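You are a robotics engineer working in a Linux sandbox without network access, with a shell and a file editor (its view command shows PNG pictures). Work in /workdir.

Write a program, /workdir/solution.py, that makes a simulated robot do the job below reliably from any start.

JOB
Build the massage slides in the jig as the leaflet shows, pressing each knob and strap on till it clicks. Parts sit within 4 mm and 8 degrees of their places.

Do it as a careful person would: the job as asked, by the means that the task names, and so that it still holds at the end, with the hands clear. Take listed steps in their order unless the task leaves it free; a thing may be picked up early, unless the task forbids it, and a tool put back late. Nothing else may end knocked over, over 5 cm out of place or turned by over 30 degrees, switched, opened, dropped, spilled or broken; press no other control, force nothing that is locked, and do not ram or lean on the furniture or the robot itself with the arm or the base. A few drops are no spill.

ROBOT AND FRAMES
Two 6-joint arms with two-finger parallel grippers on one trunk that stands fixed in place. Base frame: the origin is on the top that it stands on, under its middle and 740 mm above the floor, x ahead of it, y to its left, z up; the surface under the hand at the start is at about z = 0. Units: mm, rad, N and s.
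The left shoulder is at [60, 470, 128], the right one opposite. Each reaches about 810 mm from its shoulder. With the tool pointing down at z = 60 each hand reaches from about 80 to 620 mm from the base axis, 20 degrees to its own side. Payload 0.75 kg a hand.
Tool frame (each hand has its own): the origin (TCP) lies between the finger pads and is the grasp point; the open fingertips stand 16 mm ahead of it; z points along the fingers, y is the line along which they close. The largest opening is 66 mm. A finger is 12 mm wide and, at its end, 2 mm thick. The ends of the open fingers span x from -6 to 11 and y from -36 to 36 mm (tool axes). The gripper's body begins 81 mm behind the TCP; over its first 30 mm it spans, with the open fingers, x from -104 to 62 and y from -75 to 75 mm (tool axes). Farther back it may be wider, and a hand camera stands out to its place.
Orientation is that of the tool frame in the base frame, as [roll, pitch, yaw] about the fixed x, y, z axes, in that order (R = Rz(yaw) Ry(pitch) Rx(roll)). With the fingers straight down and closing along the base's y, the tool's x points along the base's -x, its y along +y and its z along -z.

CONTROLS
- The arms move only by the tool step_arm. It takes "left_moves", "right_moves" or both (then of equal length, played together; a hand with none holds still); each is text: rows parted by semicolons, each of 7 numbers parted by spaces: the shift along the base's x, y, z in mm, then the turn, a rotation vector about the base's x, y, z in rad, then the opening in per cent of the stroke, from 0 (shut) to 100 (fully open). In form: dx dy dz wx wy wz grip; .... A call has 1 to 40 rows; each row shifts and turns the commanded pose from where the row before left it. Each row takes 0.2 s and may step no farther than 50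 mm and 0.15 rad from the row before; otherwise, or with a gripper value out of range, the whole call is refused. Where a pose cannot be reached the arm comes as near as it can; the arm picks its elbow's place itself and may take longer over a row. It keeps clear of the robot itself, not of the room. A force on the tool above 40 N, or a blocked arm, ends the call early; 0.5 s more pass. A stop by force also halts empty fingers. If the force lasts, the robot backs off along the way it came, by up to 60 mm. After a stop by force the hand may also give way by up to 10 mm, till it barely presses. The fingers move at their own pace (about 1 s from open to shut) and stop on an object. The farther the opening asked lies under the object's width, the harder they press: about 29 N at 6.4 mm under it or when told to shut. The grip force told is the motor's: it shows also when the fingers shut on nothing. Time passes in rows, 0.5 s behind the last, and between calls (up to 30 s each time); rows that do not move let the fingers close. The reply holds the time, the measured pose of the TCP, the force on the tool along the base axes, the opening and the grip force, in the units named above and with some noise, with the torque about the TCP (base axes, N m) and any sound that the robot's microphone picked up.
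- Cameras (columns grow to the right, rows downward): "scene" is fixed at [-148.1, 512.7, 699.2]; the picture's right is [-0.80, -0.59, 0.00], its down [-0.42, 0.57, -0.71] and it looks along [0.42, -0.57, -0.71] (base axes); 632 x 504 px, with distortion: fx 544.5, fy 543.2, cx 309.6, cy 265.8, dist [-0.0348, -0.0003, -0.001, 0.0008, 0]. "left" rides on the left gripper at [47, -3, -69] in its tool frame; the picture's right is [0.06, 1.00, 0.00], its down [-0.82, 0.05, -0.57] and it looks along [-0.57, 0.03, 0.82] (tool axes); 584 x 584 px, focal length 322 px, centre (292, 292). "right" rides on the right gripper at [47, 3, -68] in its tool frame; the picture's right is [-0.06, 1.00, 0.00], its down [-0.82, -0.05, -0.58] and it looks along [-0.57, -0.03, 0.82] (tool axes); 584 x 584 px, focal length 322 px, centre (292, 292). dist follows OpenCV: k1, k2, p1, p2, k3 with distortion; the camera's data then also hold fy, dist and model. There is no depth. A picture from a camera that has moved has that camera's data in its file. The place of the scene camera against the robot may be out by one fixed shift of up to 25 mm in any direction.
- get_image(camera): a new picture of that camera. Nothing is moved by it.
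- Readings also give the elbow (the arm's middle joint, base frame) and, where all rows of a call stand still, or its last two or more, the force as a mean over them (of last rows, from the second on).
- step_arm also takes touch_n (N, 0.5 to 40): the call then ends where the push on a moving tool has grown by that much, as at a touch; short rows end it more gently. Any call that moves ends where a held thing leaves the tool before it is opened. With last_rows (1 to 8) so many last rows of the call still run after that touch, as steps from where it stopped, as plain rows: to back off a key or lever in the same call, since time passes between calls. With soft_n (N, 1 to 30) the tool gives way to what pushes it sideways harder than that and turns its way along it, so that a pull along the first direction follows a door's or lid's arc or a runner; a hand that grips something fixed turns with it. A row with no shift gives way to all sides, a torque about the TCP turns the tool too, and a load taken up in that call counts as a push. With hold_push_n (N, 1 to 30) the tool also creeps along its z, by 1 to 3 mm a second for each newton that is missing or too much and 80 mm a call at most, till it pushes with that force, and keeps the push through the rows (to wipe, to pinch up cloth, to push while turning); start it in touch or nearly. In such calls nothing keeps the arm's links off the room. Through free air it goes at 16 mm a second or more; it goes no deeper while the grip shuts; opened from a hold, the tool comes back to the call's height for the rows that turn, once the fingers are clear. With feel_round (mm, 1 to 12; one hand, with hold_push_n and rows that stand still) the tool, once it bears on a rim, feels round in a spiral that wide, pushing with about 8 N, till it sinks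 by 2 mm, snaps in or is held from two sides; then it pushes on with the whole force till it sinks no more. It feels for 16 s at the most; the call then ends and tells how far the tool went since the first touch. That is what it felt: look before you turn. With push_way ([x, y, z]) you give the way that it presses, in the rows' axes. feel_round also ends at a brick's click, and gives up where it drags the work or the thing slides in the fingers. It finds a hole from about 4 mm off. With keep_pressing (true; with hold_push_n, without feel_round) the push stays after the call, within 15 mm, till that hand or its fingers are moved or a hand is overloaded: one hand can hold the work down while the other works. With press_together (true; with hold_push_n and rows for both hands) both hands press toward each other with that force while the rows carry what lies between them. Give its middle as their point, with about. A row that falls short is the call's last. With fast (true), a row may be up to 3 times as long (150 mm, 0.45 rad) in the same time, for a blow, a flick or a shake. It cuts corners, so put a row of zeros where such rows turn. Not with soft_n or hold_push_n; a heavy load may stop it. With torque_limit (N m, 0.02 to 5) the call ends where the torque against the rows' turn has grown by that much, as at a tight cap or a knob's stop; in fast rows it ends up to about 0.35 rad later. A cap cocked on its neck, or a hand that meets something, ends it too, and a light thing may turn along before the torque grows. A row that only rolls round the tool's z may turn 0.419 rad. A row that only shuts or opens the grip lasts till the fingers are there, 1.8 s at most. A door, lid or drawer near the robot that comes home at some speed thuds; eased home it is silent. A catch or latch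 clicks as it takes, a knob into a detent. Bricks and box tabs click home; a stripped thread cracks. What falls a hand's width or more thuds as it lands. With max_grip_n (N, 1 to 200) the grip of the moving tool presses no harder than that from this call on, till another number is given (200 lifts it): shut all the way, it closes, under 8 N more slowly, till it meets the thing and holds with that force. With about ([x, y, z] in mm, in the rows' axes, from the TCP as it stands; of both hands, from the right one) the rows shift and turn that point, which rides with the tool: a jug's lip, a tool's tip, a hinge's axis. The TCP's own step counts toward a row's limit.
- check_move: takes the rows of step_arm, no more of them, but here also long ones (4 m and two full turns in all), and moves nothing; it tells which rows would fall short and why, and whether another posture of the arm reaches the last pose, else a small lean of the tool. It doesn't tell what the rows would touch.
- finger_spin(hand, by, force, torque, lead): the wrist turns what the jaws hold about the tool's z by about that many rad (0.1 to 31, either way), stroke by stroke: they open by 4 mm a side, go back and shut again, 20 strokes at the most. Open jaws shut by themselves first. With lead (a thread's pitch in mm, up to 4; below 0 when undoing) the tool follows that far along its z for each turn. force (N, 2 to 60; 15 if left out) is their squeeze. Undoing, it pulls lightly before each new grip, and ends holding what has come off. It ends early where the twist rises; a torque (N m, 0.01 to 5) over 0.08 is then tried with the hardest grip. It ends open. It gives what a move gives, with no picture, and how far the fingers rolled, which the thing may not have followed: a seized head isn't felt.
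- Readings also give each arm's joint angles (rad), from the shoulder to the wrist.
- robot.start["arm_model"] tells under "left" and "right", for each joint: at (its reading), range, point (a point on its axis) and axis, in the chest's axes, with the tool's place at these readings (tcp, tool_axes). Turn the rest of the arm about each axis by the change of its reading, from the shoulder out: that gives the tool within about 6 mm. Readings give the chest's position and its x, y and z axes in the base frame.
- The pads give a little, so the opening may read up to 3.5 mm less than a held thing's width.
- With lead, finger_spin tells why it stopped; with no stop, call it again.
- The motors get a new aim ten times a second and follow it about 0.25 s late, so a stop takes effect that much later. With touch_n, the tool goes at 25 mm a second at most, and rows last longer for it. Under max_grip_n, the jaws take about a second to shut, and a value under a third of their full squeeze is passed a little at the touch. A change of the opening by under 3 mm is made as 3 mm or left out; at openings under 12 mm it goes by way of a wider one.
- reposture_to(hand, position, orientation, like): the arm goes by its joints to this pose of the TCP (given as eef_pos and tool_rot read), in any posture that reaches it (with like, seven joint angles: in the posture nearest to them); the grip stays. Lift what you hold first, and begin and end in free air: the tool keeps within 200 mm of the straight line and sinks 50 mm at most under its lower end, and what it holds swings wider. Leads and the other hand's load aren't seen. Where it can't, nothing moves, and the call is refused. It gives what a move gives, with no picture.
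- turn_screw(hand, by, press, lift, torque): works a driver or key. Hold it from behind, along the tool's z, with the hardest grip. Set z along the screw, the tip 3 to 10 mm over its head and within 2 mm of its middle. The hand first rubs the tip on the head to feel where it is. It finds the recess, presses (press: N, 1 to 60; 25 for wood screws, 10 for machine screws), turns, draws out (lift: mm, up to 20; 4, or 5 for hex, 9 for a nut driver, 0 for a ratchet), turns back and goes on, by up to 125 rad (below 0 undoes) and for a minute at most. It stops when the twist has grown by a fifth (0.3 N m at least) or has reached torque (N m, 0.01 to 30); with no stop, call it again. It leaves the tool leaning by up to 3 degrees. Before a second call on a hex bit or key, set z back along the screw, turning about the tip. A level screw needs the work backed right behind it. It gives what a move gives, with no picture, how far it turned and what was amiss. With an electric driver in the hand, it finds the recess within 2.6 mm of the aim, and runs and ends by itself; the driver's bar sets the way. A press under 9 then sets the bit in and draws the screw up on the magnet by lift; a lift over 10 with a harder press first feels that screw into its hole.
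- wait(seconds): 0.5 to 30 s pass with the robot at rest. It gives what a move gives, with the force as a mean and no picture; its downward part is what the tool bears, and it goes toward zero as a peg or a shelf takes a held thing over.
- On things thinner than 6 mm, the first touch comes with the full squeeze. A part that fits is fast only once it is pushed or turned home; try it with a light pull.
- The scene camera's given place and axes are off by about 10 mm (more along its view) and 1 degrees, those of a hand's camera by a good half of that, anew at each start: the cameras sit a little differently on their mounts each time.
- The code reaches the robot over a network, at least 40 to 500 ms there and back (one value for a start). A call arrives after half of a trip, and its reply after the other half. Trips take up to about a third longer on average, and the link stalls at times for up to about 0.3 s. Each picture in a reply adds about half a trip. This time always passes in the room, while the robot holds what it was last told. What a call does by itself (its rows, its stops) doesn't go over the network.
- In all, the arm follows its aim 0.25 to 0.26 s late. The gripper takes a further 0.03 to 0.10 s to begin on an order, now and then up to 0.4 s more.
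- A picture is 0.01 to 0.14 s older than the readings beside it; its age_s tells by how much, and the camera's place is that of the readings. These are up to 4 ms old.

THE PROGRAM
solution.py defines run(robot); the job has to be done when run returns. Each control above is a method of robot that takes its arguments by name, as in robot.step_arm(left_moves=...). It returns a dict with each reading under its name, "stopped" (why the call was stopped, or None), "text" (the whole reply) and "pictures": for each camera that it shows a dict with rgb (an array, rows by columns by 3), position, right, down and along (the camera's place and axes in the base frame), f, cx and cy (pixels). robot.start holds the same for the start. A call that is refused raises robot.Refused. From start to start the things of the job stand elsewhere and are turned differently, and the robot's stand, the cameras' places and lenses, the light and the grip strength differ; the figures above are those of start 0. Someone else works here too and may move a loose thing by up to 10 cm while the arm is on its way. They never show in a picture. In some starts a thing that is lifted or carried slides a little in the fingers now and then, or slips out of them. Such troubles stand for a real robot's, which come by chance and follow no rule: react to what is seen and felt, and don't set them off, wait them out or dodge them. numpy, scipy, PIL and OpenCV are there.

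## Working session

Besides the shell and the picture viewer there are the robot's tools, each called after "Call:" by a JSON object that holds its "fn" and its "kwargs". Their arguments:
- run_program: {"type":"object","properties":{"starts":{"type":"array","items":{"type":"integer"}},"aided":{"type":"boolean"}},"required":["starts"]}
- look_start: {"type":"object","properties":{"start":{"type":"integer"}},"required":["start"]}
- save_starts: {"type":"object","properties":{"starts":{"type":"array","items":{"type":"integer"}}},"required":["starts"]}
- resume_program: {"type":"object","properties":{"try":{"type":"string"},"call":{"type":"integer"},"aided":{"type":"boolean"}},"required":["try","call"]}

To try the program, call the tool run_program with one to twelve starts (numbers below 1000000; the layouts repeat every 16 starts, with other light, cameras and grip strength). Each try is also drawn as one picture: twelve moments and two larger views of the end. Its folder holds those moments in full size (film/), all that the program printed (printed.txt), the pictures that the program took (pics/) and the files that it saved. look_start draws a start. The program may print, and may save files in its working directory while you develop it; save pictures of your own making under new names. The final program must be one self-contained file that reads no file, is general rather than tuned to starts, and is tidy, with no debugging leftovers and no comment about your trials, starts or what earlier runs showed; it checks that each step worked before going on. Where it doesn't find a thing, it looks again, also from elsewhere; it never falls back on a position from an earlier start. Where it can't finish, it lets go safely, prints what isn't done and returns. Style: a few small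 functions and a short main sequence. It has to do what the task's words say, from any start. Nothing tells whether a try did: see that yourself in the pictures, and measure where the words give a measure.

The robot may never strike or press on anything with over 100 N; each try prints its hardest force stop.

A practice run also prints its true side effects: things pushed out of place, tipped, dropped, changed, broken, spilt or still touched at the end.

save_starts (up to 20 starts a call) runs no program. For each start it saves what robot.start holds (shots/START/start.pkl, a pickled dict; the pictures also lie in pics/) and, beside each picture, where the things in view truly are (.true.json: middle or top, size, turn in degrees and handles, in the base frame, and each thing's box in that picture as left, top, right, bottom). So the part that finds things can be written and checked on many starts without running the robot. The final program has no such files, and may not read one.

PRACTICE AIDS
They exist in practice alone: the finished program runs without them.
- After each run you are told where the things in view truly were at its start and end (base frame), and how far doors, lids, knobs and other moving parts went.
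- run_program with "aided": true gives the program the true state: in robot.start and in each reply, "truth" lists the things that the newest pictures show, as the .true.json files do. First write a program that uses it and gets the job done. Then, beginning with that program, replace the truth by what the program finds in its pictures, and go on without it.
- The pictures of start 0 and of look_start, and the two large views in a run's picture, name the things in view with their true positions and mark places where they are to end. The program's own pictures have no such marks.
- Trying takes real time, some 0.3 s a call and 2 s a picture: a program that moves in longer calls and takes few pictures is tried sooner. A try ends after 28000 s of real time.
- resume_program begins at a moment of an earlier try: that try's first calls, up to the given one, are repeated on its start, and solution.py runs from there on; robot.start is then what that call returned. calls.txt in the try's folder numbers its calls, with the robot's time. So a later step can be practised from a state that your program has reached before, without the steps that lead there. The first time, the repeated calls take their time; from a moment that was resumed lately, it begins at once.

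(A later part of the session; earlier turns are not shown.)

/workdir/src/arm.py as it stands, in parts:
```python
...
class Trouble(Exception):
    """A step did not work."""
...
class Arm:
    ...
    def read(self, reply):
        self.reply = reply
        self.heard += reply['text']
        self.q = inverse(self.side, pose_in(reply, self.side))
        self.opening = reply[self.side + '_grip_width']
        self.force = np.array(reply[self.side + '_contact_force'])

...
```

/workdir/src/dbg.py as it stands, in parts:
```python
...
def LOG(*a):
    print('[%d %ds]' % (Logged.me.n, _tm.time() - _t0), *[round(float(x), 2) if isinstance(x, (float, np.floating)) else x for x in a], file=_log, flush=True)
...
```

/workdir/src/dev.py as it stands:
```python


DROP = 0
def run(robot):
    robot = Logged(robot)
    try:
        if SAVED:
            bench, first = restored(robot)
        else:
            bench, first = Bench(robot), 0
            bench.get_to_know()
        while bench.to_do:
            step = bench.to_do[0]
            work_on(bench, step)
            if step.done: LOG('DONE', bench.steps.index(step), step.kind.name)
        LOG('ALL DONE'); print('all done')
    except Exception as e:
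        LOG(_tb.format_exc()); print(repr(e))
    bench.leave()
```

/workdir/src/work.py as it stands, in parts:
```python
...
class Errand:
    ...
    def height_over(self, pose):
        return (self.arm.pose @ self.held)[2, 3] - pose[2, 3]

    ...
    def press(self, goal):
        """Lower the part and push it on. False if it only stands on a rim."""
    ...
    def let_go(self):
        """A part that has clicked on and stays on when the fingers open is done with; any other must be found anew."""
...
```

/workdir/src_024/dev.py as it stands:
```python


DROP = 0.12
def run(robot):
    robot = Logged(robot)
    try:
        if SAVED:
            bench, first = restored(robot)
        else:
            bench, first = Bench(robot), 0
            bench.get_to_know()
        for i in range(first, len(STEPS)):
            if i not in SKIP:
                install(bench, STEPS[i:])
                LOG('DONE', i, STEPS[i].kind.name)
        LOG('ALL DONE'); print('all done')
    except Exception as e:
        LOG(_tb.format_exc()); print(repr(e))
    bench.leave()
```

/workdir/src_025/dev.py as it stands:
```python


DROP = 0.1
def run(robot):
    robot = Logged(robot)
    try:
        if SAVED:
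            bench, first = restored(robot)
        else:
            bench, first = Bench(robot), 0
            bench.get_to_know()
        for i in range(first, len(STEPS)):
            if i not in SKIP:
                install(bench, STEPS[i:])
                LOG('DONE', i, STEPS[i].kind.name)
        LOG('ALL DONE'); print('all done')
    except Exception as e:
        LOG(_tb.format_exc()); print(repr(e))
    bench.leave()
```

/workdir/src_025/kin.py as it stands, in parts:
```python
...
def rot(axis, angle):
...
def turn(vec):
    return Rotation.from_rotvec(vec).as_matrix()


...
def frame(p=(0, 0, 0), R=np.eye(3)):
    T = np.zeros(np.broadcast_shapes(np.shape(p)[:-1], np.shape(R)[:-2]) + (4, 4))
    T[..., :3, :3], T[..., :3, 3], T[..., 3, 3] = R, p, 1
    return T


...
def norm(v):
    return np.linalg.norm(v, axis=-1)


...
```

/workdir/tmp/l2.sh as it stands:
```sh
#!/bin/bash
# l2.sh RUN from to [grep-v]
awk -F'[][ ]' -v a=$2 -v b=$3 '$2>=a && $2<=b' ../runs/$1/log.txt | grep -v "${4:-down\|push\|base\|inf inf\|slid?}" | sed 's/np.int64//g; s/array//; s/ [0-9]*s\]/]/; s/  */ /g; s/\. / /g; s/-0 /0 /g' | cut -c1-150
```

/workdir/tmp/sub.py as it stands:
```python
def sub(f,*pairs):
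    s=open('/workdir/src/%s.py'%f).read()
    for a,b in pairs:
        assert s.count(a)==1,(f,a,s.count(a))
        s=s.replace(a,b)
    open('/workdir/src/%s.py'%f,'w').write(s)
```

```bash
cd /workdir/tmp; cat > snap.py <<'EOF'
import sys,glob,re,numpy as np,collections
np.set_printoptions(suppress=True,linewidth=200,precision=1)
R=collections.defaultdict(list); NO=[]
for d in sorted(glob.glob('/workdir/runs/%s_*'%sys.argv[1])):
    seq=[]; kind=None; L=open(d+'/log.txt').read().split('\n')
    for i,l in enumerate(L):
        if ' plan ' in l: kind=l.split('plan ')[1].split()[0]; seq=[]
        elif ' push [' in l or (' down ' in l and '[' in l[3:] and 'said' not in l):
            v=[[float(x) for x in p.split(']')[0].split()] for p in l.split('[')[2:]]; seq.append(v[0]+v[1])
        elif 'snap' in l and seq: R[kind].append((seq[-1],len(seq),d.split('/')[-1],l.split()[0])); seq=[]
        elif 'did not click' in l or ' rim ' in l: NO.append((d.split('/')[-1],l.split()[0],kind,'rim' if 'rim' in l else 'NOCLICK',np.array(seq[-1]) if seq else None)); seq=[]
        elif ' held ' in l: seq=[]
for k,v in R.items():
    A=np.array([x[0] for x in v]); print(k,len(v),'Fz before snap pct',np.percentile(A[:,5],[10,50,90,97,100]),'|F|',np.percentile(np.linalg.norm(A[:,3:],axis=1),[50,90,100]),'h',np.percentile(A[:,2],[0,10,50,90,100]))
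for n in NO: print(*n)
EOF
python3 snap.py '02[3456]'; ./l2.sh 026_start65 935 2000 "inf inf\|slid" | head -30
```

```text
red 185 Fz before snap pct [11.2 14.8 16.7 17.2 17.8] |F| [15.4 17.2 21.2] h [-1.9  0.1  0.6  1.2  6.4]
green 174 Fz before snap pct [ 9.2 14.6 16.3 16.7 18. ] |F| [15.2 17.  25. ] h [-0.7  0.1  1.   1.8  2.8]
white 105 Fz before snap pct [ 9.9 14.4 15.7 16.4 17.4] |F| [14.9 16.8 21.6] h [-2.2 -0.2  0.5  1.9  3. ]
strap 50 Fz before snap pct [15.  19.3 22.7 23.5 24.2] |F| [19.9 23.  24.7] h [-2.4 -0.2  0.3  0.8  1.7]
023_start34 [754 strap rim [ 0.7 -0.5 11.6  2.7  3.5 14.9]
023_start34 [763 strap rim [-0.4 -0.7 11.9 -4.2 -4.2 11.8]
023_start35 [240 red rim [ 0.1 -1.2  6.6  1.4 -9.3 13.4]
023_start38 [369 red rim [ 1.6  0.6 11.   5.   1.8 16.3]
023_start38 [373 red rim [ 0.1  1.4 11.1  4.3  3.9 16.2]
023_start38 [379 red rim [ 1.7  0.8 10.9  3.5  1.7 17.5]
023_start38 [383 red rim [-1.   0.2 11.3 -7.1 -3.1 11.3]
023_start38 [387 red rim [ 0.6  0.1 10.7  2.1  1.3 24.6]
023_start38 [390 red NOCLICK None
023_start38 [427 red rim [ 3.   1.4 10.   5.7  3.  16. ]
023_start38 [435 red rim [ 2.5  0.8  9.9  4.2  2.6 15.1]
023_start38 [442 red rim [ 2.2  2.1  9.8  5.   4.2 13.7]
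023_start38 [450 red rim [ 2.2  0.7  9.8  6.   4.8 14.3]
023_start38 [456 red rim [ 0.6  1.4  9.9 -0.6 -1.5 12.7]
023_start38 [459 red NOCLICK None
023_start38 [493 red rim [ 1.3  1.3 11.   4.1  2.8 15.7]
023_start38 [499 red rim [ 0.5  0.8 11.2 -6.  -2.4 12.9]
023_start38 [505 red rim [ 2.4  1.1 11.1  4.   2.  16.2]
023_start38 [512 red rim [-0.9 -0.4 11.2  1.9  3.5 15.5]
023_start38 [516 red rim [ 1.1  0.  11.  -9.5 -8.2 12.9]
023_start38 [519 red NOCLICK None
023_start38 [551 red rim [ 2.2  1.3  9.9  5.2  1.7 14.3]
023_start38 [558 red rim [ 1.8  2.9 10.3  4.5  4.1 15.3]
023_start38 [566 red rim [ 1.2  0.2 10.4 -0.7 -1.2 10.9]
023_start38 [572 red rim [ 1.9  2.2 10.   3.1  2.3 15.7]
023_start38 [580 red rim [ 1.1  1.9 10.2  0.6  1.2 14.5]
023_start38 [583 red NOCLICK None
023_start38 [611 red rim [ 1.1  1.1 11.3  4.9  3.4 11.6]
023_start38 [615 red rim [ 0.3  0.1 10.9  6.1  4.5 16.3]
023_start38 [621 red rim [ 2.4  0.8 10.5  3.4  2.5 18. ]
023_start38 [627 red rim [-0.  -0.1 10.9  5.1  5.1 13.4]
023_start38 [633 red rim [ 3.7  2.7  9.2  7.9  5.1 19. ]
023_start38 [636 red NOCLICK None
023_start38 [667 red rim [ 1.6  1.2 10.2  0.2  0.1 14.9]
023_start38 [677 red rim [ 2.8  1.7 10.   4.1  3.5 15. ]
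023_start38 [686 red rim [ 0.6  0.9 10.5 -4.6 -5.2 12.7]
023_start38 [693 red rim [ 2.4  1.4 10.1  4.9  1.9 16.1]
023_start38 [702 red rim [ 1.7  1.2 10.2 -1.4  1.  14.2]
023_start38 [705 red NOCLICK None
023_start38 [730 red rim [ 0.6  0.9 10.7  0.5  0.8 10.6]
023_start38 [734 red rim [ 0.6  0.9 10.8  2.6  2.8 15.2]
023_start38 [739 red rim [ 1.7  0.5 10.2  4.   1.1 21.4]
023_start38 [745 red rim [-0.1  1.  10.5  4.4  6.5 16.8]
023_start38 [750 red rim [ 1.2  0.1 10.1 -1.  -1.8 21.3]
023_start38 [753 red NOCLICK None
023_start38 [789 red rim [ 3.1  1.5 10.   4.4  4.1 16.3]
023_start38 [800 red rim [ 1.3  1.8  9.8  2.9  3.2 15.1]
023_start38 [810 red rim [ 1.3  1.4 10.   1.1  0.4 11.8]
023_start38 [818 red rim [ 2.   1.8  9.9  0.7 -0.1 13.9]
023_start38 [825 red rim [ 1.6  2.   9.9 -5.  -3.6 11. ]
023_start38 [828 red NOCLICK None
023_start38 [858 red rim [ 1.   0.8 10.9  6.1  2.8 15.1]
023_start38 [864 red rim [ 0.1  0.7 11.  -4.  -5.2 13.3]
023_start38 [868 red rim [ 0.9  0.  10.8  3.9  3.3 15.9]
023_start38 [872 red rim [-0.5  1.5 10.8  4.3  6.  18.7]
023_start38 [876 red rim [ 0.3 -0.4 11.  -2.7 -1.7 18.5]
023_start38 [879 red NOCLICK None
023_start38 [914 red rim [ 0.5  1.  10.1  0.1  0.1 13.2]
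023_start38 [923 red rim [ 2.3  1.6 10.3  4.7  3.5 16.6]
023_start38 [932 red rim [ 0.7  3.5  9.9  4.1  6.3 16.9]
023_start38 [941 red rim [ 2.5  2.3 10.   3.2  2.4 14. ]
023_start38 [949 red rim [ 0.8  1.7 10.4 -3.9 -4.  11.4]
023_start38 [953 red NOCLICK None
023_start38 [989 red rim [ 1.5  0.5 10.6  5.7  3.  16.3]
023_start38 [993 red rim [ 0.8  0.2 10.6  6.7  4.  15.6]
023_start38 [1001 red rim [ 1.4  0.8 10.7  1.2 -0.1 11. ]
023_start38 [1006 red rim [ 0.   1.5 10.5  3.6  3.8 14.3]
023_start38 [1011 red rim [ 0.6 -0.2 10.9 -8.4 -7.8 10.8]
023_start38 [1015 red NOCLICK None
023_start38 [1047 red rim [ 2.1  1.2 10.8  3.4  2.  15.5]
023_start38 [1052 red rim [-0.5  0.2 10.6 -7.9 -5.6 10.9]
023_start38 [1058 red rim [ 1.8  1.3 10.8  1.5  0.4 13.9]
023_start38 [1065 red rim [-0.5 -1.  11.1  3.5  5.5 12.2]
023_start38 [1072 red rim [-0.2  2.7 10.6  0.9  2.  12.4]
023_start38 [1075 red NOCLICK None
023_start38 [1104 red rim [ 1.9  0.4 10.4  4.3  2.5 17.5]
023_start38 [1112 red rim [ 2.2  1.3 10.6  4.9  4.6 17.7]
023_start38 [1119 red rim [ 2.4  1.2 10.4  4.6  2.2 17.4]
023_start38 [1127 red rim [ 1.7  1.8 10.5  4.1  3.9 17.4]
023_start38 [1136 red rim [ 1.1  2.5 10.2  2.3  3.1 17.7]
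023_start38 [1139 red NOCLICK None
023_start38 [1172 red rim [ 1.   0.8  8.7  1.4  2.3 13.2]
023_start38 [1179 red rim [ 1.3  1.1  8.8 -3.8 -2.8 11.2]
023_start38 [1187 red rim [ 0.8  1.1  8.6 -2.8 -0.4 10.5]
023_start38 [1195 red rim [ 1.7  1.3  8.8 -5.5 -5.9 13. ]
023_start38 [1202 red rim [ 0.9  1.4  8.9 -1.9 -0.3 11.3]
023_start38 [1205 red NOCLICK None
023_start39 [650 strap rim [ 0.4 -0.1 13.3  0.1 -1.9 12.9]
023_start46 [210 red rim [ 3.4  2.2  5.   0.2  0.4 12.8]
023_start47 [658 strap rim [ 1.8 -1.3 12.5  4.4  4.5 16.6]
023_start47 [665 strap rim [ 1.4  0.3 12.5  5.1  4.6 14.8]
023_start47 [675 strap rim [-0.6  0.5 11.   8.  10.5 12.1]
024_start57 [415 green NOCLICK None
024_start62 [788 white rim [ 1.4  1.2  5.9 -1.2 -0.2 15.9]
024_start62 [795 white rim [ 0.7 -0.1  6.2 -5.6 -3.2 10.9]
024_start62 [804 white rim [ 2.8  2.1  5.1 -0.1  1.1 17.9]
024_start62 [811 white rim [ 0.8 -0.3  6.2 -1.9 -2.2 10.4]
024_start62 [818 white rim [ 3.7  1.9  5.1 -0.6  0.5 17.2]
024_start62 [821 white NOCLICK None
024_start62 [1050 white rim [ 1.2  0.2  6.6  0.1 -1.7 13. ]
024_start62 [1058 white rim [ 1.2  1.2  6.2  0.1  0.8 18.5]
024_start62 [1065 white rim [ 1.2  0.9  6.4 -5.8 -2.6 13.5]
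024_start62 [1073 white rim [ 2.3  1.4  6.7  0.4 -0.9 16.3]
024_start62 [1081 white rim [ 1.7  1.7  6.6 -2.2 -1.  12.5]
024_start62 [1085 white NOCLICK None
025_start64 [876 white rim [  0.3  -0.8   7.5   3.9 -10.6  14. ]
025_start65 [319 red rim [ 0.1 -1.1  6.7  4.5 -6.6 12.7]
025_start65 [711 strap NOCLICK [-16.4  -1.3  -6.9  -7.7  -1.8  27.6]
025_start67 [265 red rim [ 0.9  0.8 11.7  0.1 -0.1 14.1]
025_start67 [269 red rim [ 2.2  2.  12.1  4.5  4.4 13.8]
025_start67 [274 red rim [ 1.7 -0.3 11.8  4.1  3.8 15.1]
025_start67 [280 red rim [ 0.9  1.  12.  -3.   0.1 13.7]
025_start67 [284 red rim [ 0.7  0.6 11.9 -4.  -3.4 11. ]
025_start67 [284 red NOCLICK None
025_start67 [733 green NOCLICK [-2.2  2.9 -7.3  1.  -4.7 34.3]
025_start67 [905 green rim [ 0.  -1.9  6.7  5.3 -9.5 13.1]
025_start67 [1212 strap rim [ 1.   0.9 12.2  1.9  1.3 15.2]
025_start67 [1220 strap rim [ 1.   0.6 11.9 -8.4 -7.5 10.1]
025_start77 [783 strap rim [ 1.2  0.  11.8  2.   0.9 15.7]
025_start78 [312 red rim [ 0.4  1.9  6.1 -0.3  1.6 19.3]
025_start78 [1013 strap rim [ 1.3 -1.5 12.   2.8 -2.7 15.6]
025_start78 [1020 strap rim [ 1.7 -0.8 12.4  1.7 -1.2 13.1]
025_start78 [1025 strap rim [ 1.4 -0.2 14.7  1.9  2.4 16. ]
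026_start65 [912 strap NOCLICK [  0.9  -0.6   0.7  11.6 -15.6  28.2]
[935] held 1.0 [-0.12 -0.11 -0.96 0.01 0.04 0 ] [10.81 0.64 61.69] open 23.3
[937] held 1.0 [ 0.3 -0.05 -1.32 0 0.01 0 ] [10.81 0.61 63.04] open 46.6
[937] base 0.99 177 [-0.11 -0.18 0.15 0 0 0.01]
[941] held 0.95 [-0.2 -0.1 1.81 0 -0.07 -0.01] [10.58 0.49 61.23] open 51.0
[941] base 0.99 151 [-0.02 -0.1 -0.45 0 0 0 ]
[942] down 15.5 [-0.67 0.79 14.79] [-6.1 10.2 -3 ]
[943] down 13.5 [ 0.03 1.3 13.22] [-1.8 3.7 0.6]
[944] down 11.0 [ 1.14 -0.5 11.4 ] [ 2.3 -1.9 5.4]
[945] down 8.5 [ 1.08 -0.53 10.2 ] [ 5 -7.7 2.9]
[946] down 6.0 [ 0.93 -0.65 7.71] [ 3 -2.9 4.2]
[947] down 3.5 [ 1.17 -0.46 4 ] [ 1.2 -3.3 3.6]
[948] down 1.0 [ 1.21 -0.39 2.51] [ 2.7 -3.7 6.2]
[949] push [ 1.05 -0.49 1.46] [ 2.9 -2.1 10 ]
[950] push [ 1.13 -0.31 1.25] [-1.2 5.2 11.4]
[951] push [0.9 1.23 1.17] [-2.7 6.5 12.6]
[952] push [0.9 1.23 1.17] [-0.3 3 18.1]
[953] said: ['heard: snap']
[953] push [1.12 1.63 0.37] [ 1.8 -0.3 21.3]
[956] DONE 19 strap
[956] ALL DONE
```

```bash
cd /workdir/tmp; python3 - <<'EOF'
from sub import sub
sub('work',
('''        """Lower the part and push it on. False if it only stands on a rim."""''','''        """Lower the part and push till it clicks: firmly once it has begun to go in, else only lightly."""'''),
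('''            entered = arm.clicked or self.height_over(goal) < entry - 2.5
            if arm.clicked or arm.force[2] > (27 if entered else 10):
                break
''','''            height = self.height_over(goal)
            if arm.clicked or height < -4 or norm(arm.force) > 32 or height > entry - 2.5 and arm.force[2] > 10:
                return
'''),
('''        return entered
''',''),
('''at a few aims in turn until it goes in."""''','''at a few aims in turn."""'''),
('''            if self.press(frame(rot(Z, self.arm.q[0]) @ (-inward, aside, 0)) @ goal):
                break
            LOG('   rim', inward, aside)
        if not self.arm.clicked:
            raise Trouble('the %s did not click' % self.kind.name)
        self.let_go()
''','''            self.press(frame(rot(Z, self.arm.q[0]) @ (-inward, aside, 0)) @ goal)
            if self.arm.clicked:
                return self.let_go()
            LOG('   rim', inward, aside)
        raise Trouble('the %s did not click' % self.kind.name)
'''))
EOF
cd ..; python3 tmp/resume.py -; sed -i 's/^DROP = .*/DROP = 0.1/' src/dev.py; ./b.sh; sed -n '/def press(/,/def let_go/p' src/work.py
```

```text
    def press(self, goal):
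        """Lower the part and push till it clicks: firmly once it has begun to go in, else only lightly."""
        arm, entry = self.arm, self.kind.entry
        self.lower(goal, (entry + 2.5, entry + 0.5, *np.arange(entry - 2, -1.5, -2.5)))
        for _ in range(10):
            height = self.height_over(goal)
            if arm.clicked or height < -4 or norm(arm.force) > 32 or height > entry - 2.5 and arm.force[2] > 10:
                return
            if not arm.push(6):
                raise Trouble('the push on the %s was stopped' % self.kind.name)
            LOG('   push', (arm.pose @ self.held)[:3, 3] - goal[:3, 3], arm.force)

    def press_on(self, seat):
        """Press a knob or strap on till it clicks, at a few aims in turn."""
        for inward, aside in AIMS:
            goal = self.align(seat)
            self.press(frame(rot(Z, self.arm.q[0]) @ (-inward, aside, 0)) @ goal)
            if self.arm.clicked:
                return self.let_go()
            LOG('   rim', inward, aside)
        raise Trouble('the %s did not click' % self.kind.name)

    def let_go(self):
```

Call:
{"fn": "run_program", "kwargs": {"starts": [65,66,70,75,68,72,74,79,80,83,85,92], "aided": true}}

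```text
start 65: the program ran to its end; ended at 1705 s after 751 calls; force stops 0; side effects: none; picture: runs/027_start65/film.png
truly, at the start (base frame, mm): left-foot massage sole middle [266.0, 386.0, 15.0], turned -58.0 degrees; right-foot massage sole middle [249.0, -486.0, 15.0], turned 162.0 degrees; large red knob middle [245.0, 142.0, 12.0], turned -77.0 degrees; ribbed green knob middle [292.0, 153.0, 11.0], turned -77.0 degrees; small white knob middle [235.0, 189.0, 11.0], turned -77.0 degrees; ribbed green knob middle [188.0, 179.0, 11.0], turned -77.0 degrees; large red knob middle [152.0, 121.0, 12.0], turned -77.0 degrees; ribbed green knob middle [199.0, 132.0, 11.0], turned -77.0 degrees; large red knob middle [282.0, 200.0, 12.0], turned -77.0 degrees; small white knob middle [141.0, 168.0, 11.0], turned -77.0 degrees; sandal strap middle [567.0, 186.0, 26.0], turned 121.0 degrees; large red knob middle [312.0, -289.0, 12.0], turned -95.0 degrees; ribbed green knob middle [220.0, -232.0, 11.0], turned -95.0 degrees; small white knob middle [216.0, -280.0, 11.0], turned -95.0 degrees; ribbed green knob middle [268.0, -236.0, 11.0], turned -95.0 degrees; large red knob middle [264.0, -284.0, 12.0], turned -95.0 degrees
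truly, at the end (base frame, mm): left-foot massage sole middle [319.0, 7.0, 24.0], turned -90.0 degrees; right-foot massage sole middle [320.0, -107.0, 24.0], turned -90.0 degrees; large red knob middle [362.0, -10.0, 39.0], turned 133.0 degrees; ribbed green knob middle [362.0, 24.0, 39.0], turned -122.0 degrees; small white knob middle [399.0, 25.0, 38.0], turned -78.0 degrees; ribbed green knob middle [261.0, 7.0, 39.0], turned -62.0 degrees; large red knob middle [225.0, 7.0, 39.0], turned -79.0 degrees; ribbed green knob middle [328.0, 11.0, 39.0], turned -63.0 degrees; large red knob middle [403.0, -9.0, 39.0], turned -32.0 degrees; small white knob middle [295.0, 3.0, 38.0], turned -48.0 degrees; sandal strap middle [360.0, 7.0, 53.0], turned -89.0 degrees; large red knob middle [363.0, -91.0, 39.0], turned -80.0 degrees; ribbed green knob middle [329.0, -112.0, 39.0], turned -96.0 degrees; small white knob middle [296.0, -104.0, 38.0], turned -96.0 degrees; ribbed green knob middle [363.0, -125.0, 39.0], turned -97.0 degrees; large red knob middle [226.0, -107.0, 39.0], turned -79.0 degrees
Trying again: the left arm was stopped.
Trying again: the strap is not where it was.
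Trying again: the left arm was stopped.
all done

start 66: the program ran to its end; ended at 2210 s after 975 calls; force stops 0; side effects: none; picture: runs/027_start66/film.png
truly, at the start (base frame, mm): left-foot massage sole middle [125.0, 228.0, 15.0], turned -100.0 degrees; right-foot massage sole middle [333.0, -581.0, 15.0], turned -84.0 degrees; large red knob middle [326.0, 44.0, 12.0], turned -92.0 degrees; ribbed green knob middle [374.0, 43.0, 11.0], turned -92.0 degrees; small white knob middle [327.0, 92.0, 11.0], turned -92.0 degrees; ribbed green knob middle [279.0, 94.0, 11.0], turned -92.0 degrees; large red knob middle [230.0, 47.0, 12.0], turned -92.0 degrees; ribbed green knob middle [278.0, 46.0, 11.0], turned -92.0 degrees; large red knob middle [375.0, 91.0, 12.0], turned -92.0 degrees; small white knob middle [231.0, 95.0, 11.0], turned -92.0 degrees; sandal strap middle [447.0, 292.0, 26.0], turned -124.0 degrees; large red knob middle [301.0, -387.0, 12.0], turned -86.0 degrees; ribbed green knob middle [202.0, -346.0, 11.0], turned -86.0 degrees; small white knob middle [205.0, -394.0, 11.0], turned -86.0 degrees; ribbed green knob middle [250.0, -343.0, 11.0], turned -86.0 degrees; large red knob middle [253.0, -391.0, 12.0], turned -86.0 degrees
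truly, at the end (base frame, mm): left-foot massage sole middle [319.0, -95.0, 24.0], turned -90.0 degrees; right-foot massage sole middle [319.0, -207.0, 24.0], turned -90.0 degrees; large red knob middle [362.0, -112.0, 39.0], turned -92.0 degrees; ribbed green knob middle [328.0, -91.0, 39.0], turned -121.0 degrees; large red knob middle [225.0, -95.0, 39.0], turned -105.0 degrees; ribbed green knob middle [261.0, -95.0, 39.0], turned -108.0 degrees; small white knob middle [295.0, -99.0, 38.0], turned -135.0 degrees; sandal strap middle [360.0, -95.0, 53.0], turned -90.0 degrees; ribbed green knob middle [261.0, -207.0, 39.0], turned -86.0 degrees; small white knob middle [295.0, -203.0, 38.0], turned 51.0 degrees; ribbed green knob middle [328.0, -211.0, 39.0], turned -71.0 degrees; large red knob middle [225.0, -207.0, 39.0], turned -43.0 degrees; ribbed green knob middle [362.0, -224.0, 39.0], turned -64.0 degrees; sandal strap middle [360.0, -207.0, 53.0], turned -90.0 degrees; heart charm middle [264.0, 515.0, 15.0], turned -110.0 degrees; flower charm middle [215.0, 515.0, 15.0], turned -165.0 degrees
Trying again: the right sole was stopped on its way down.
Trying again: the left arm was stopped.
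Trying again: the green knob is not where it was.
Trying again: the right arm was stopped.
Trying again: the green knob was stopped on its way down.
Trying again: the white knob was stopped on its way down.
Trying again: the right arm was stopped.
all done

start 70: the program ran to its end; ended at 1761 s after 913 calls; force stops 0; side effects: none; picture: runs/027_start70/film.png
truly, at the start (base frame, mm): left-foot massage sole middle [386.0, 217.0, 15.0], turned -34.0 degrees; right-foot massage sole middle [245.0, -644.0, 15.0], turned 79.0 degrees; large red knob middle [299.0, -21.0, 12.0], turned -88.0 degrees; ribbed green knob middle [347.0, -18.0, 11.0], turned -88.0 degrees; small white knob middle [297.0, 27.0, 11.0], turned -88.0 degrees; ribbed green knob middle [249.0, 25.0, 11.0], turned -88.0 degrees; large red knob middle [203.0, -25.0, 12.0], turned -88.0 degrees; ribbed green knob middle [251.0, -23.0, 11.0], turned -88.0 degrees; large red knob middle [345.0, 30.0, 12.0], turned -88.0 degrees; small white knob middle [201.0, 23.0, 11.0], turned -88.0 degrees; sandal strap middle [571.0, 166.0, 26.0], turned 156.0 degrees; large red knob middle [343.0, -422.0, 12.0], turned -83.0 degrees; ribbed green knob middle [242.0, -386.0, 11.0], turned -83.0 degrees; small white knob middle [247.0, -434.0, 11.0], turned -83.0 degrees; ribbed green knob middle [289.0, -380.0, 11.0], turned -83.0 degrees; large red knob middle [295.0, -428.0, 12.0], turned -83.0 degrees
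truly, at the end (base frame, mm): left-foot massage sole middle [320.0, -145.0, 24.0], turned -90.0 degrees; right-foot massage sole middle [319.0, -257.0, 24.0], turned -90.0 degrees; large red knob middle [363.0, -162.0, 39.0], turned -101.0 degrees; ribbed green knob middle [329.0, -141.0, 39.0], turned -118.0 degrees; large red knob middle [226.0, -145.0, 39.0], turned -100.0 degrees; ribbed green knob middle [262.0, -145.0, 39.0], turned -101.0 degrees; small white knob middle [296.0, -149.0, 38.0], turned -119.0 degrees; sandal strap middle [361.0, -145.0, 53.0], turned -90.0 degrees; ribbed green knob middle [261.0, -257.0, 39.0], turned -52.0 degrees; small white knob middle [295.0, -253.0, 38.0], turned -51.0 degrees; ribbed green knob middle [328.0, -261.0, 39.0], turned -69.0 degrees; large red knob middle [225.0, -257.0, 39.0], turned -160.0 degrees; large red knob middle [403.0, -241.0, 39.0], turned -66.0 degrees; sandal strap middle [360.0, -257.0, 53.0], turned 90.0 degrees; charm rack middle [315.0, 440.0, 7.0], turned -90.0 degrees; right knob tray middle [315.0, -402.0, 4.0], turned -83.0 degrees
Trying again: the right sole was stopped on its way down.
Trying again: the right arm was stopped.
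Trying again: the right arm was stopped.
Trying again: the right arm was stopped.
Trying again: the white knob was stopped on its way down.
Trying again: the left arm cannot reach its goal.
all done

start 75: the program ran to its end; ended at 2417 s after 1062 calls; force stops 0; side effects: none; picture: runs/027_start75/film.png
truly, at the start (base frame, mm): left-foot massage sole middle [235.0, 293.0, 15.0], turned -79.0 degrees; right-foot massage sole middle [332.0, -589.0, 15.0], turned -18.0 degrees; large red knob middle [316.0, 103.0, 12.0], turned -87.0 degrees; ribbed green knob middle [364.0, 105.0, 11.0], turned -87.0 degrees; small white knob middle [313.0, 151.0, 11.0], turned -87.0 degrees; ribbed green knob middle [265.0, 148.0, 11.0], turned -87.0 degrees; large red knob middle [220.0, 97.0, 12.0], turned -87.0 degrees; ribbed green knob middle [268.0, 100.0, 11.0], turned -87.0 degrees; large red knob middle [361.0, 153.0, 12.0], turned -87.0 degrees; small white knob middle [218.0, 145.0, 11.0], turned -87.0 degrees; sandal strap middle [460.0, 242.0, 26.0], turned 92.0 degrees; large red knob middle [305.0, -361.0, 12.0], turned -81.0 degrees; small white knob middle [210.0, -376.0, 11.0], turned -81.0 degrees; ribbed green knob middle [250.0, -321.0, 11.0], turned -81.0 degrees; large red knob middle [257.0, -368.0, 12.0], turned -81.0 degrees; ribbed green knob middle [297.0, -313.0, 11.0], turned -81.0 degrees
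truly, at the end (base frame, mm): left-foot massage sole middle [319.0, -45.0, 24.0], turned -90.0 degrees; right-foot massage sole middle [319.0, -157.0, 24.0], turned -90.0 degrees; ribbed green knob middle [362.0, -28.0, 39.0], turned -147.0 degrees; small white knob middle [399.0, -27.0, 38.0], turned -72.0 degrees; ribbed green knob middle [261.0, -45.0, 39.0], turned -73.0 degrees; large red knob middle [225.0, -44.0, 39.0], turned -100.0 degrees; ribbed green knob middle [328.0, -41.0, 39.0], turned -87.0 degrees; large red knob middle [403.0, -61.0, 39.0], turned -150.0 degrees; small white knob middle [295.0, -49.0, 38.0], turned -152.0 degrees; sandal strap middle [360.0, -45.0, 53.0], turned 90.0 degrees; large red knob middle [362.0, -140.0, 39.0], turned -66.0 degrees; ribbed green knob middle [328.0, -161.0, 39.0], turned -64.0 degrees; large red knob middle [225.0, -156.0, 39.0], turned -50.0 degrees; small white knob middle [399.0, -176.0, 38.0], turned -51.0 degrees; sandal strap middle [360.0, -157.0, 53.0], turned -91.0 degrees; heart charm middle [264.0, 565.0, 15.0], turned -110.0 degrees
Trying again: the left arm was stopped.
Trying again: the left arm was stopped.
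Trying again: the right arm was stopped.
Trying again: the right arm was stopped.
Trying again: the green knob was stopped on its way down.
Trying again: the right arm was stopped.
Trying again: the fingers shut beside the white knob.
Trying again: the fingers shut beside the white knob.
Trying again: the left arm was stopped.
Trying again: the right arm was stopped.
Trying again: the right arm was stopped.
Trying again: the strap was stopped on its way down.
Trying again: the strap was stopped on its way down.
all done

start 68: the program ran to its end; ended at 2545 s after 1019 calls; force stops 0; side effects: none; picture: runs/027_start68/film.png
truly, at the start (base frame, mm): left-foot massage sole middle [264.0, 293.0, 15.0], turned -111.0 degrees; right-foot massage sole middle [402.0, -578.0, 15.0], turned -35.0 degrees; large red knob middle [262.0, 77.0, 12.0], turned -97.0 degrees; ribbed green knob middle [310.0, 71.0, 11.0], turned -97.0 degrees; small white knob middle [268.0, 125.0, 11.0], turned -97.0 degrees; ribbed green knob middle [220.0, 130.0, 11.0], turned -97.0 degrees; large red knob middle [167.0, 88.0, 12.0], turned -97.0 degrees; ribbed green knob middle [214.0, 83.0, 11.0], turned -97.0 degrees; large red knob middle [315.0, 119.0, 12.0], turned -97.0 degrees; small white knob middle [172.0, 136.0, 11.0], turned -97.0 degrees; sandal strap middle [480.0, 116.0, 26.0], turned 69.0 degrees; large red knob middle [280.0, -358.0, 12.0], turned -98.0 degrees; ribbed green knob middle [191.0, -297.0, 11.0], turned -98.0 degrees; small white knob middle [185.0, -345.0, 11.0], turned -98.0 degrees; ribbed green knob middle [239.0, -304.0, 11.0], turned -98.0 degrees; large red knob middle [232.0, -351.0, 12.0], turned -98.0 degrees
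truly, at the end (base frame, mm): left-foot massage sole middle [319.0, -45.0, 24.0], turned -90.0 degrees; right-foot massage sole middle [321.0, -157.0, 24.0], turned -90.0 degrees; large red knob middle [362.0, -62.0, 39.0], turned 23.0 degrees; ribbed green knob middle [362.0, -28.0, 39.0], turned -98.0 degrees; small white knob middle [399.0, -27.0, 38.0], turned -80.0 degrees; ribbed green knob middle [328.0, -41.0, 39.0], turned -83.0 degrees; large red knob middle [225.0, -44.0, 39.0], turned -175.0 degrees; ribbed green knob middle [261.0, -45.0, 39.0], turned -66.0 degrees; large red knob middle [403.0, -61.0, 39.0], turned 116.0 degrees; small white knob middle [295.0, -49.0, 38.0], turned 143.0 degrees; sandal strap middle [360.0, -45.0, 53.0], turned -90.0 degrees; ribbed green knob middle [364.0, -174.0, 39.0], turned -24.0 degrees; small white knob middle [297.0, -153.0, 38.0], turned -98.0 degrees; ribbed green knob middle [263.0, -157.0, 39.0], turned -171.0 degrees; large red knob middle [227.0, -157.0, 39.0], turned 10.0 degrees; ribbed green knob middle [330.0, -161.0, 39.0], turned -79.0 degrees
Trying again: the red knob was stopped on its way down.
Trying again: the left arm was stopped.
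Trying again: the right arm was stopped.
Trying again: the green knob was stopped on its way down.
Trying again: the right arm was stopped.
Trying again: the right arm was stopped.
Trying again: the strap was stopped on its way down.
Trying again: the strap was stopped on its way down.
all done

start 72: the program ran to its end; ended at 2150 s after 1038 calls; force stops 0; side effects: none; picture: runs/027_start72/film.png
truly, at the start (base frame, mm): left-foot massage sole middle [514.0, 287.0, 15.0], turned 89.0 degrees; right-foot massage sole middle [364.0, -564.0, 15.0], turned -15.0 degrees; large red knob middle [260.0, 78.0, 12.0], turned -99.0 degrees; ribbed green knob middle [308.0, 70.0, 11.0], turned -99.0 degrees; small white knob middle [268.0, 125.0, 11.0], turned -99.0 degrees; ribbed green knob middle [221.0, 133.0, 11.0], turned -99.0 degrees; large red knob middle [166.0, 94.0, 12.0], turned -99.0 degrees; ribbed green knob middle [213.0, 86.0, 11.0], turned -99.0 degrees; large red knob middle [316.0, 118.0, 12.0], turned -99.0 degrees; small white knob middle [173.0, 141.0, 11.0], turned -99.0 degrees; sandal strap middle [431.0, 94.0, 26.0], turned 118.0 degrees; large red knob middle [312.0, -328.0, 12.0], turned -88.0 degrees; ribbed green knob middle [214.0, -284.0, 11.0], turned -88.0 degrees; ribbed green knob middle [262.0, -282.0, 11.0], turned -88.0 degrees; large red knob middle [264.0, -330.0, 12.0], turned -88.0 degrees; ribbed green knob middle [310.0, -280.0, 11.0], turned -88.0 degrees
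truly, at the end (base frame, mm): left-foot massage sole middle [321.0, -45.0, 24.0], turned -90.0 degrees; right-foot massage sole middle [319.0, -155.0, 24.0], turned -90.0 degrees; large red knob middle [364.0, -62.0, 39.0], turned -98.0 degrees; ribbed green knob middle [364.0, -28.0, 39.0], turned -102.0 degrees; ribbed green knob middle [330.0, -41.0, 39.0], turned -100.0 degrees; large red knob middle [227.0, -45.0, 39.0], turned -97.0 degrees; ribbed green knob middle [263.0, -45.0, 39.0], turned -65.0 degrees; large red knob middle [405.0, -61.0, 39.0], turned -141.0 degrees; small white knob middle [297.0, -49.0, 38.0], turned -69.0 degrees; sandal strap middle [362.0, -45.0, 53.0], turned -90.0 degrees; large red knob middle [362.0, -138.0, 39.0], turned -72.0 degrees; ribbed green knob middle [261.0, -155.0, 39.0], turned -100.0 degrees; small white knob middle [399.0, -173.0, 38.0], turned -63.0 degrees; ribbed green knob middle [328.0, -159.0, 39.0], turned -88.0 degrees; large red knob middle [225.0, -156.0, 39.0], turned -72.0 degrees; ribbed green knob middle [362.0, -172.0, 39.0], turned -86.0 degrees
Trying again: the right arm was stopped.
Trying again: the right arm was stopped.
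Trying again: the fingers shut beside the white knob.
Trying again: the right arm was stopped.
Trying again: the white knob was stopped on its way down.
Trying again: the right arm was stopped.
Trying again: the right arm was stopped.
Trying again: the left arm was stopped.
Trying again: the left arm was stopped.
Trying again: the left sole is not seen under the strap.
all done

start 74: the program ran to its end; ended at 1729 s after 840 calls; force stops 0; side effects: none; picture: runs/027_start74/film.png
truly, at the start (base frame, mm): left-foot massage sole middle [234.0, 324.0, 15.0], turned -169.0 degrees; right-foot massage sole middle [347.0, -460.0, 15.0], turned 96.0 degrees; large red knob middle [327.0, 74.0, 12.0], turned -90.0 degrees; ribbed green knob middle [375.0, 74.0, 11.0], turned -90.0 degrees; small white knob middle [327.0, 122.0, 11.0], turned -90.0 degrees; ribbed green knob middle [279.0, 122.0, 11.0], turned -90.0 degrees; large red knob middle [231.0, 75.0, 12.0], turned -90.0 degrees; ribbed green knob middle [279.0, 74.0, 11.0], turned -90.0 degrees; large red knob middle [375.0, 122.0, 12.0], turned -90.0 degrees; small white knob middle [231.0, 123.0, 11.0], turned -90.0 degrees; sandal strap middle [462.0, 232.0, 26.0], turned 179.0 degrees; large red knob middle [283.0, -322.0, 12.0], turned -86.0 degrees; ribbed green knob middle [184.0, -280.0, 11.0], turned -86.0 degrees; small white knob middle [188.0, -328.0, 11.0], turned -86.0 degrees; ribbed green knob middle [232.0, -277.0, 11.0], turned -86.0 degrees; large red knob middle [235.0, -325.0, 12.0], turned -86.0 degrees
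truly, at the end (base frame, mm): left-foot massage sole middle [320.0, -43.0, 24.0], turned -90.0 degrees; right-foot massage sole middle [319.0, -157.0, 24.0], turned -90.0 degrees; large red knob middle [363.0, -60.0, 39.0], turned -95.0 degrees; ribbed green knob middle [329.0, -39.0, 39.0], turned -95.0 degrees; large red knob middle [226.0, -43.0, 39.0], turned -89.0 degrees; ribbed green knob middle [262.0, -43.0, 39.0], turned -45.0 degrees; small white knob middle [296.0, -47.0, 38.0], turned -77.0 degrees; sandal strap middle [361.0, -43.0, 53.0], turned 91.0 degrees; ribbed green knob middle [328.0, -161.0, 39.0], turned -103.0 degrees; small white knob middle [295.0, -153.0, 38.0], turned -90.0 degrees; ribbed green knob middle [361.0, -174.0, 39.0], turned -89.0 degrees; large red knob middle [225.0, -156.0, 39.0], turned -74.0 degrees; ribbed green knob middle [261.0, -156.0, 39.0], turned -88.0 degrees; large red knob middle [403.0, -141.0, 39.0], turned -74.0 degrees; sandal strap middle [360.0, -157.0, 53.0], turned -90.0 degrees; heart charm middle [264.0, 565.0, 15.0], turned -110.0 degrees
Trying again: the right arm was stopped.
Trying again: the left arm was stopped.
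Trying again: the right arm was stopped.
all done

start 79: the program ran to its end; ended at 3039 s after 1166 calls; force stops 0; side effects: none; picture: runs/027_start79/film.png
truly, at the start (base frame, mm): left-foot massage sole middle [339.0, 378.0, 15.0], turned -97.0 degrees; right-foot massage sole middle [348.0, -432.0, 15.0], turned 89.0 degrees; large red knob middle [316.0, 180.0, 12.0], turned -85.0 degrees; ribbed green knob middle [364.0, 184.0, 11.0], turned -85.0 degrees; small white knob middle [312.0, 228.0, 11.0], turned -85.0 degrees; ribbed green knob middle [264.0, 224.0, 11.0], turned -85.0 degrees; large red knob middle [220.0, 172.0, 12.0], turned -85.0 degrees; ribbed green knob middle [268.0, 176.0, 11.0], turned -85.0 degrees; large red knob middle [360.0, 232.0, 12.0], turned -85.0 degrees; small white knob middle [216.0, 220.0, 11.0], turned -85.0 degrees; sandal strap middle [451.0, 162.0, 26.0], turned 2.0 degrees; large red knob middle [319.0, -231.0, 12.0], turned -76.0 degrees; ribbed green knob middle [214.0, -207.0, 11.0], turned -76.0 degrees; small white knob middle [226.0, -254.0, 11.0], turned -76.0 degrees; ribbed green knob middle [261.0, -196.0, 11.0], turned -76.0 degrees; large red knob middle [273.0, -242.0, 12.0], turned -76.0 degrees
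truly, at the end (base frame, mm): left-foot massage sole middle [320.0, 57.0, 24.0], turned -90.0 degrees; right-foot massage sole middle [306.0, -22.0, 40.0], turned -81.0 degrees; large red knob middle [363.0, 40.0, 39.0], turned -99.0 degrees; ribbed green knob middle [329.0, 61.0, 39.0], turned -111.0 degrees; small white knob middle [312.0, 228.0, 11.0], turned -85.0 degrees; ribbed green knob middle [363.0, 74.0, 39.0], turned -122.0 degrees; large red knob middle [226.0, 56.0, 39.0], turned -84.0 degrees; ribbed green knob middle [262.0, 57.0, 39.0], turned -174.0 degrees; large red knob middle [404.0, 41.0, 39.0], turned -84.0 degrees; small white knob middle [216.0, 220.0, 11.0], turned -85.0 degrees; sandal strap middle [451.0, 162.0, 26.0], turned 2.0 degrees; large red knob middle [347.0, -7.0, 62.0], turned -46.0 degrees; ribbed green knob middle [249.0, -37.0, 53.0], turned -83.0 degrees; small white knob middle [223.0, -255.0, 11.0], turned -76.0 degrees; ribbed green knob middle [316.0, -31.0, 52.0], turned -51.0 degrees; large red knob middle [214.0, -42.0, 53.0], turned -50.0 degrees
Trying again: the left sole was stopped on its way down.
Trying again: the push on the red knob was stopped.
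Trying again: the left arm was stopped.
Trying again: the right arm was stopped.
Trying again: the green knob did not click.
Trying again: the right arm was stopped.
Trying again: the green knob is not where it was.
Trying again: the right arm was stopped.
Trying again: the left arm was stopped.
Trying again: the left arm was stopped.
Trying again: the green knob has been moved.
Trying again: the right sole is not seen under the white knob.
Trying again: the right sole is not where it was.
Trouble('a right sole was not found')

start 80: the program ran to its end; ended at 3533 s after 1548 calls; force stops 0; side effects: none; picture: runs/027_start80/film.png
truly, at the start (base frame, mm): left-foot massage sole middle [277.0, 312.0, 15.0], turned 94.0 degrees; right-foot massage sole middle [358.0, -502.0, 15.0], turned 77.0 degrees; large red knob middle [299.0, 129.0, 12.0], turned -99.0 degrees; ribbed green knob middle [347.0, 121.0, 11.0], turned -99.0 degrees; small white knob middle [307.0, 176.0, 11.0], turned -99.0 degrees; ribbed green knob middle [260.0, 184.0, 11.0], turned -99.0 degrees; large red knob middle [205.0, 144.0, 12.0], turned -99.0 degrees; ribbed green knob middle [252.0, 137.0, 11.0], turned -99.0 degrees; large red knob middle [354.0, 168.0, 12.0], turned -99.0 degrees; small white knob middle [212.0, 192.0, 11.0], turned -99.0 degrees; sandal strap middle [606.0, 232.0, 26.0], turned 15.0 degrees; large red knob middle [313.0, -344.0, 12.0], turned -103.0 degrees; ribbed green knob middle [231.0, -275.0, 11.0], turned -103.0 degrees; small white knob middle [220.0, -321.0, 11.0], turned -103.0 degrees; ribbed green knob middle [277.0, -286.0, 11.0], turned -103.0 degrees; large red knob middle [266.0, -333.0, 12.0], turned -103.0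 degrees
truly, at the end (base frame, mm): left-foot massage sole middle [319.0, -44.0, 24.0], turned -89.0 degrees; right-foot massage sole middle [319.0, -157.0, 24.0], turned -91.0 degrees; large red knob middle [362.0, -60.0, 39.0], turned -131.0 degrees; ribbed green knob middle [328.0, -40.0, 39.0], turned -60.0 degrees; large red knob middle [225.0, -45.0, 39.0], turned -99.0 degrees; ribbed green knob middle [261.0, -44.0, 39.0], turned 138.0 degrees; small white knob middle [295.0, -48.0, 38.0], turned 20.0 degrees; sandal strap middle [360.0, -43.0, 53.0], turned 90.0 degrees; ribbed green knob middle [261.0, -156.0, 39.0], turned -103.0 degrees; small white knob middle [295.0, -153.0, 38.0], turned -103.0 degrees; ribbed green knob middle [328.0, -161.0, 39.0], turned -106.0 degrees; large red knob middle [225.0, -156.0, 39.0], turned -76.0 degrees; ribbed green knob middle [362.0, -174.0, 39.0], turned 75.0 degrees; large red knob middle [403.0, -142.0, 39.0], turned 110.0 degrees; sandal strap middle [360.0, -157.0, 53.0], turned -90.0 degrees; flower charm middle [265.0, 515.0, 15.0], turned -80.0 degrees
Trying again: the right arm was stopped.
Trying again: the right arm was stopped.
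Trying again: the left arm was stopped.
Trying again: the left sole was stopped on its way down.
Trying again: the right arm was stopped.
Trying again: the right arm was stopped.
Trying again: the green knob was stopped on its way down.
Trying again: the right arm was stopped.
Trying again: the left arm was stopped.
Trying again: the green knob was stopped on its way down.
Trying again: the right arm was stopped.
Trying again: the green knob is not where it was.
Trying again: the left arm was stopped.
Trying again: the right arm was stopped.
Trying again: the right arm was stopped.
Trying again: the right arm was stopped.
Trying again: the right arm was stopped.
Trying again: the white knob did not click.
Trying again: the right arm was stopped.
Trying again: the white knob was stopped on its way down.
Trying again: the strap was stopped on its way down.
all done

start 83: the program ran to its end; ended at 2347 s after 1000 calls; force stops 0; side effects: none; picture: runs/027_start83/film.png
truly, at the start (base frame, mm): left-foot massage sole middle [203.0, 292.0, 15.0], turned -95.0 degrees; right-foot massage sole middle [431.0, -547.0, 15.0], turned 68.0 degrees; large red knob middle [206.0, 79.0, 12.0], turned -78.0 degrees; ribbed green knob middle [253.0, 89.0, 11.0], turned -78.0 degrees; small white knob middle [197.0, 126.0, 11.0], turned -78.0 degrees; ribbed green knob middle [150.0, 116.0, 11.0], turned -78.0 degrees; large red knob middle [112.0, 60.0, 12.0], turned -78.0 degrees; ribbed green knob middle [159.0, 69.0, 11.0], turned -78.0 degrees; large red knob middle [244.0, 136.0, 12.0], turned -78.0 degrees; small white knob middle [103.0, 107.0, 11.0], turned -78.0 degrees; sandal strap middle [553.0, 210.0, 26.0], turned 172.0 degrees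; large red knob middle [292.0, -357.0, 12.0], turned -69.0 degrees; ribbed green knob middle [185.0, -347.0, 11.0], turned -69.0 degrees; small white knob middle [202.0, -392.0, 11.0], turned -69.0 degrees; ribbed green knob middle [230.0, -330.0, 11.0], turned -69.0 degrees; large red knob middle [247.0, -375.0, 12.0], turned -69.0 degrees
truly, at the end (base frame, mm): left-foot massage sole middle [319.0, -45.0, 24.0], turned -90.0 degrees; right-foot massage sole middle [319.0, -157.0, 24.0], turned -90.0 degrees; large red knob middle [225.0, -44.0, 39.0], turned -95.0 degrees; ribbed green knob middle [362.0, -28.0, 39.0], turned 41.0 degrees; ribbed green knob middle [261.0, -44.0, 39.0], turned -51.0 degrees; large red knob middle [361.0, -62.0, 39.0], turned -118.0 degrees; ribbed green knob middle [328.0, -41.0, 39.0], turned -122.0 degrees; small white knob middle [295.0, -48.0, 38.0], turned 104.0 degrees; sandal strap middle [360.0, -45.0, 53.0], turned -90.0 degrees; ribbed green knob middle [261.0, -157.0, 39.0], turned -70.0 degrees; small white knob middle [295.0, -153.0, 38.0], turned -116.0 degrees; ribbed green knob middle [328.0, -161.0, 39.0], turned -69.0 degrees; large red knob middle [225.0, -156.0, 41.0], turned -35.0 degrees; ribbed green knob middle [361.0, -174.0, 39.0], turned -54.0 degrees; large red knob middle [403.0, -141.0, 39.0], turned 163.0 degrees; sandal strap middle [360.0, -157.0, 53.0], turned 90.0 degrees
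Trying again: the right arm was stopped.
Trying again: the left arm was stopped.
Trying again: the right arm was stopped.
Trying again: the red knob was stopped on its way down.
Trying again: the push on the red knob was stopped.
Trying again: the right arm was stopped.
Trying again: the fingers shut beside the white knob.
Trying again: the strap was stopped on its way down.
Trying again: the strap is not where it was.
all done

start 85: the program ran to its end; ended at 1599 s after 798 calls; force stops 0; side effects: none; picture: runs/027_start85/film.png
truly, at the start (base frame, mm): left-foot massage sole middle [296.0, 90.0, 15.0], turned -70.0 degrees; right-foot massage sole middle [217.0, -741.0, 15.0], turned 35.0 degrees; large red knob middle [266.0, -117.0, 12.0], turned -84.0 degrees; ribbed green knob middle [314.0, -112.0, 11.0], turned -84.0 degrees; small white knob middle [261.0, -69.0, 11.0], turned -84.0 degrees; ribbed green knob middle [213.0, -75.0, 11.0], turned -84.0 degrees; large red knob middle [171.0, -128.0, 12.0], turned -84.0 degrees; ribbed green knob middle [218.0, -122.0, 11.0], turned -84.0 degrees; large red knob middle [309.0, -64.0, 12.0], turned -84.0 degrees; small white knob middle [165.0, -80.0, 11.0], turned -84.0 degrees; sandal strap middle [546.0, 51.0, 26.0], turned 91.0 degrees; large red knob middle [348.0, -527.0, 12.0], turned -92.0 degrees; ribbed green knob middle [253.0, -477.0, 11.0], turned -92.0 degrees; small white knob middle [252.0, -525.0, 11.0], turned -92.0 degrees; ribbed green knob middle [301.0, -478.0, 11.0], turned -92.0 degrees; large red knob middle [300.0, -526.0, 12.0], turned -92.0 degrees
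truly, at the end (base frame, mm): left-foot massage sole middle [319.0, -245.0, 24.0], turned -90.0 degrees; right-foot massage sole middle [319.0, -357.0, 24.0], turned -90.0 degrees; large red knob middle [362.0, -262.0, 39.0], turned -113.0 degrees; ribbed green knob middle [261.0, -245.0, 39.0], turned -175.0 degrees; large red knob middle [225.0, -245.0, 39.0], turned -99.0 degrees; ribbed green knob middle [328.0, -241.0, 39.0], turned -127.0 degrees; small white knob middle [295.0, -249.0, 38.0], turned -112.0 degrees; sandal strap middle [360.0, -245.0, 53.0], turned -90.0 degrees; ribbed green knob middle [261.0, -357.0, 39.0], turned -64.0 degrees; small white knob middle [295.0, -353.0, 38.0], turned -44.0 degrees; ribbed green knob middle [328.0, -361.0, 39.0], turned -62.0 degrees; large red knob middle [225.0, -357.0, 39.0], turned -31.0 degrees; ribbed green knob middle [362.0, -374.0, 39.0], turned -47.0 degrees; large red knob middle [403.0, -341.0, 39.0], turned -74.0 degrees; small white knob middle [399.0, -375.0, 38.0], turned -46.0 degrees; sandal strap middle [360.0, -357.0, 53.0], turned -90.0 degrees
Trying again: the right arm was stopped.
Trying again: the right arm was stopped.
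Trying again: the right arm was stopped.
all done

start 92: the program ran to its end; ended at 2580 s after 1042 calls; force stops 0; side effects: none; picture: runs/027_start92/film.png
truly, at the start (base frame, mm): left-foot massage sole middle [327.0, 230.0, 15.0], turned 47.0 degrees; right-foot massage sole middle [183.0, -601.0, 15.0], turned -81.0 degrees; large red knob middle [378.0, -3.0, 12.0], turned -93.0 degrees; ribbed green knob middle [426.0, -5.0, 11.0], turned -93.0 degrees; small white knob middle [380.0, 45.0, 11.0], turned -93.0 degrees; ribbed green knob middle [332.0, 48.0, 11.0], turned -93.0 degrees; large red knob middle [282.0, 2.0, 12.0], turned -93.0 degrees; ribbed green knob middle [330.0, 0.0, 11.0], turned -93.0 degrees; large red knob middle [428.0, 43.0, 12.0], turned -93.0 degrees; small white knob middle [284.0, 50.0, 11.0], turned -93.0 degrees; sandal strap middle [558.0, 98.0, 26.0], turned -71.0 degrees; large red knob middle [319.0, -424.0, 12.0], turned -95.0 degrees; ribbed green knob middle [228.0, -368.0, 11.0], turned -95.0 degrees; small white knob middle [224.0, -416.0, 11.0], turned -95.0 degrees; ribbed green knob middle [276.0, -372.0, 11.0], turned -95.0 degrees; large red knob middle [272.0, -420.0, 12.0], turned -95.0 degrees
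truly, at the end (base frame, mm): left-foot massage sole middle [319.0, -145.0, 24.0], turned -91.0 degrees; right-foot massage sole middle [319.0, -255.0, 24.0], turned -90.0 degrees; small white knob middle [399.0, -128.0, 38.0], turned -97.0 degrees; ribbed green knob middle [328.0, -141.0, 39.0], turned -111.0 degrees; large red knob middle [225.0, -143.0, 39.0], turned -94.0 degrees; ribbed green knob middle [261.0, -144.0, 39.0], turned -124.0 degrees; large red knob middle [403.0, -162.0, 39.0], turned -135.0 degrees; small white knob middle [295.0, -148.0, 38.0], turned -112.0 degrees; sandal strap middle [360.0, -145.0, 53.0], turned -91.0 degrees; ribbed green knob middle [261.0, -255.0, 39.0], turned -79.0 degrees; small white knob middle [295.0, -251.0, 38.0], turned 174.0 degrees; ribbed green knob middle [328.0, -259.0, 39.0], turned -74.0 degrees; large red knob middle [225.0, -255.0, 39.0], turned -65.0 degrees; large red knob middle [403.0, -239.0, 39.0], turned -132.0 degrees; small white knob middle [399.0, -273.0, 38.0], turned -92.0 degrees; sandal strap middle [360.0, -255.0, 53.0], turned 90.0 degrees
Trying again: the right sole was stopped on its way down.
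Trying again: the left arm was stopped.
Trying again: the left arm was stopped.
Trying again: the right arm was stopped.
Trying again: the right arm was stopped.
Trying again: the red knob was stopped on its way down.
Trying again: the right arm was stopped.
Trying again: the right arm was stopped.
Trying again: the green knob was stopped on its way down.
Trying again: the right arm was stopped.
Trying again: the right arm was stopped.
Trying again: the right arm was stopped.
Trying again: the strap is not where it was.
all done
```

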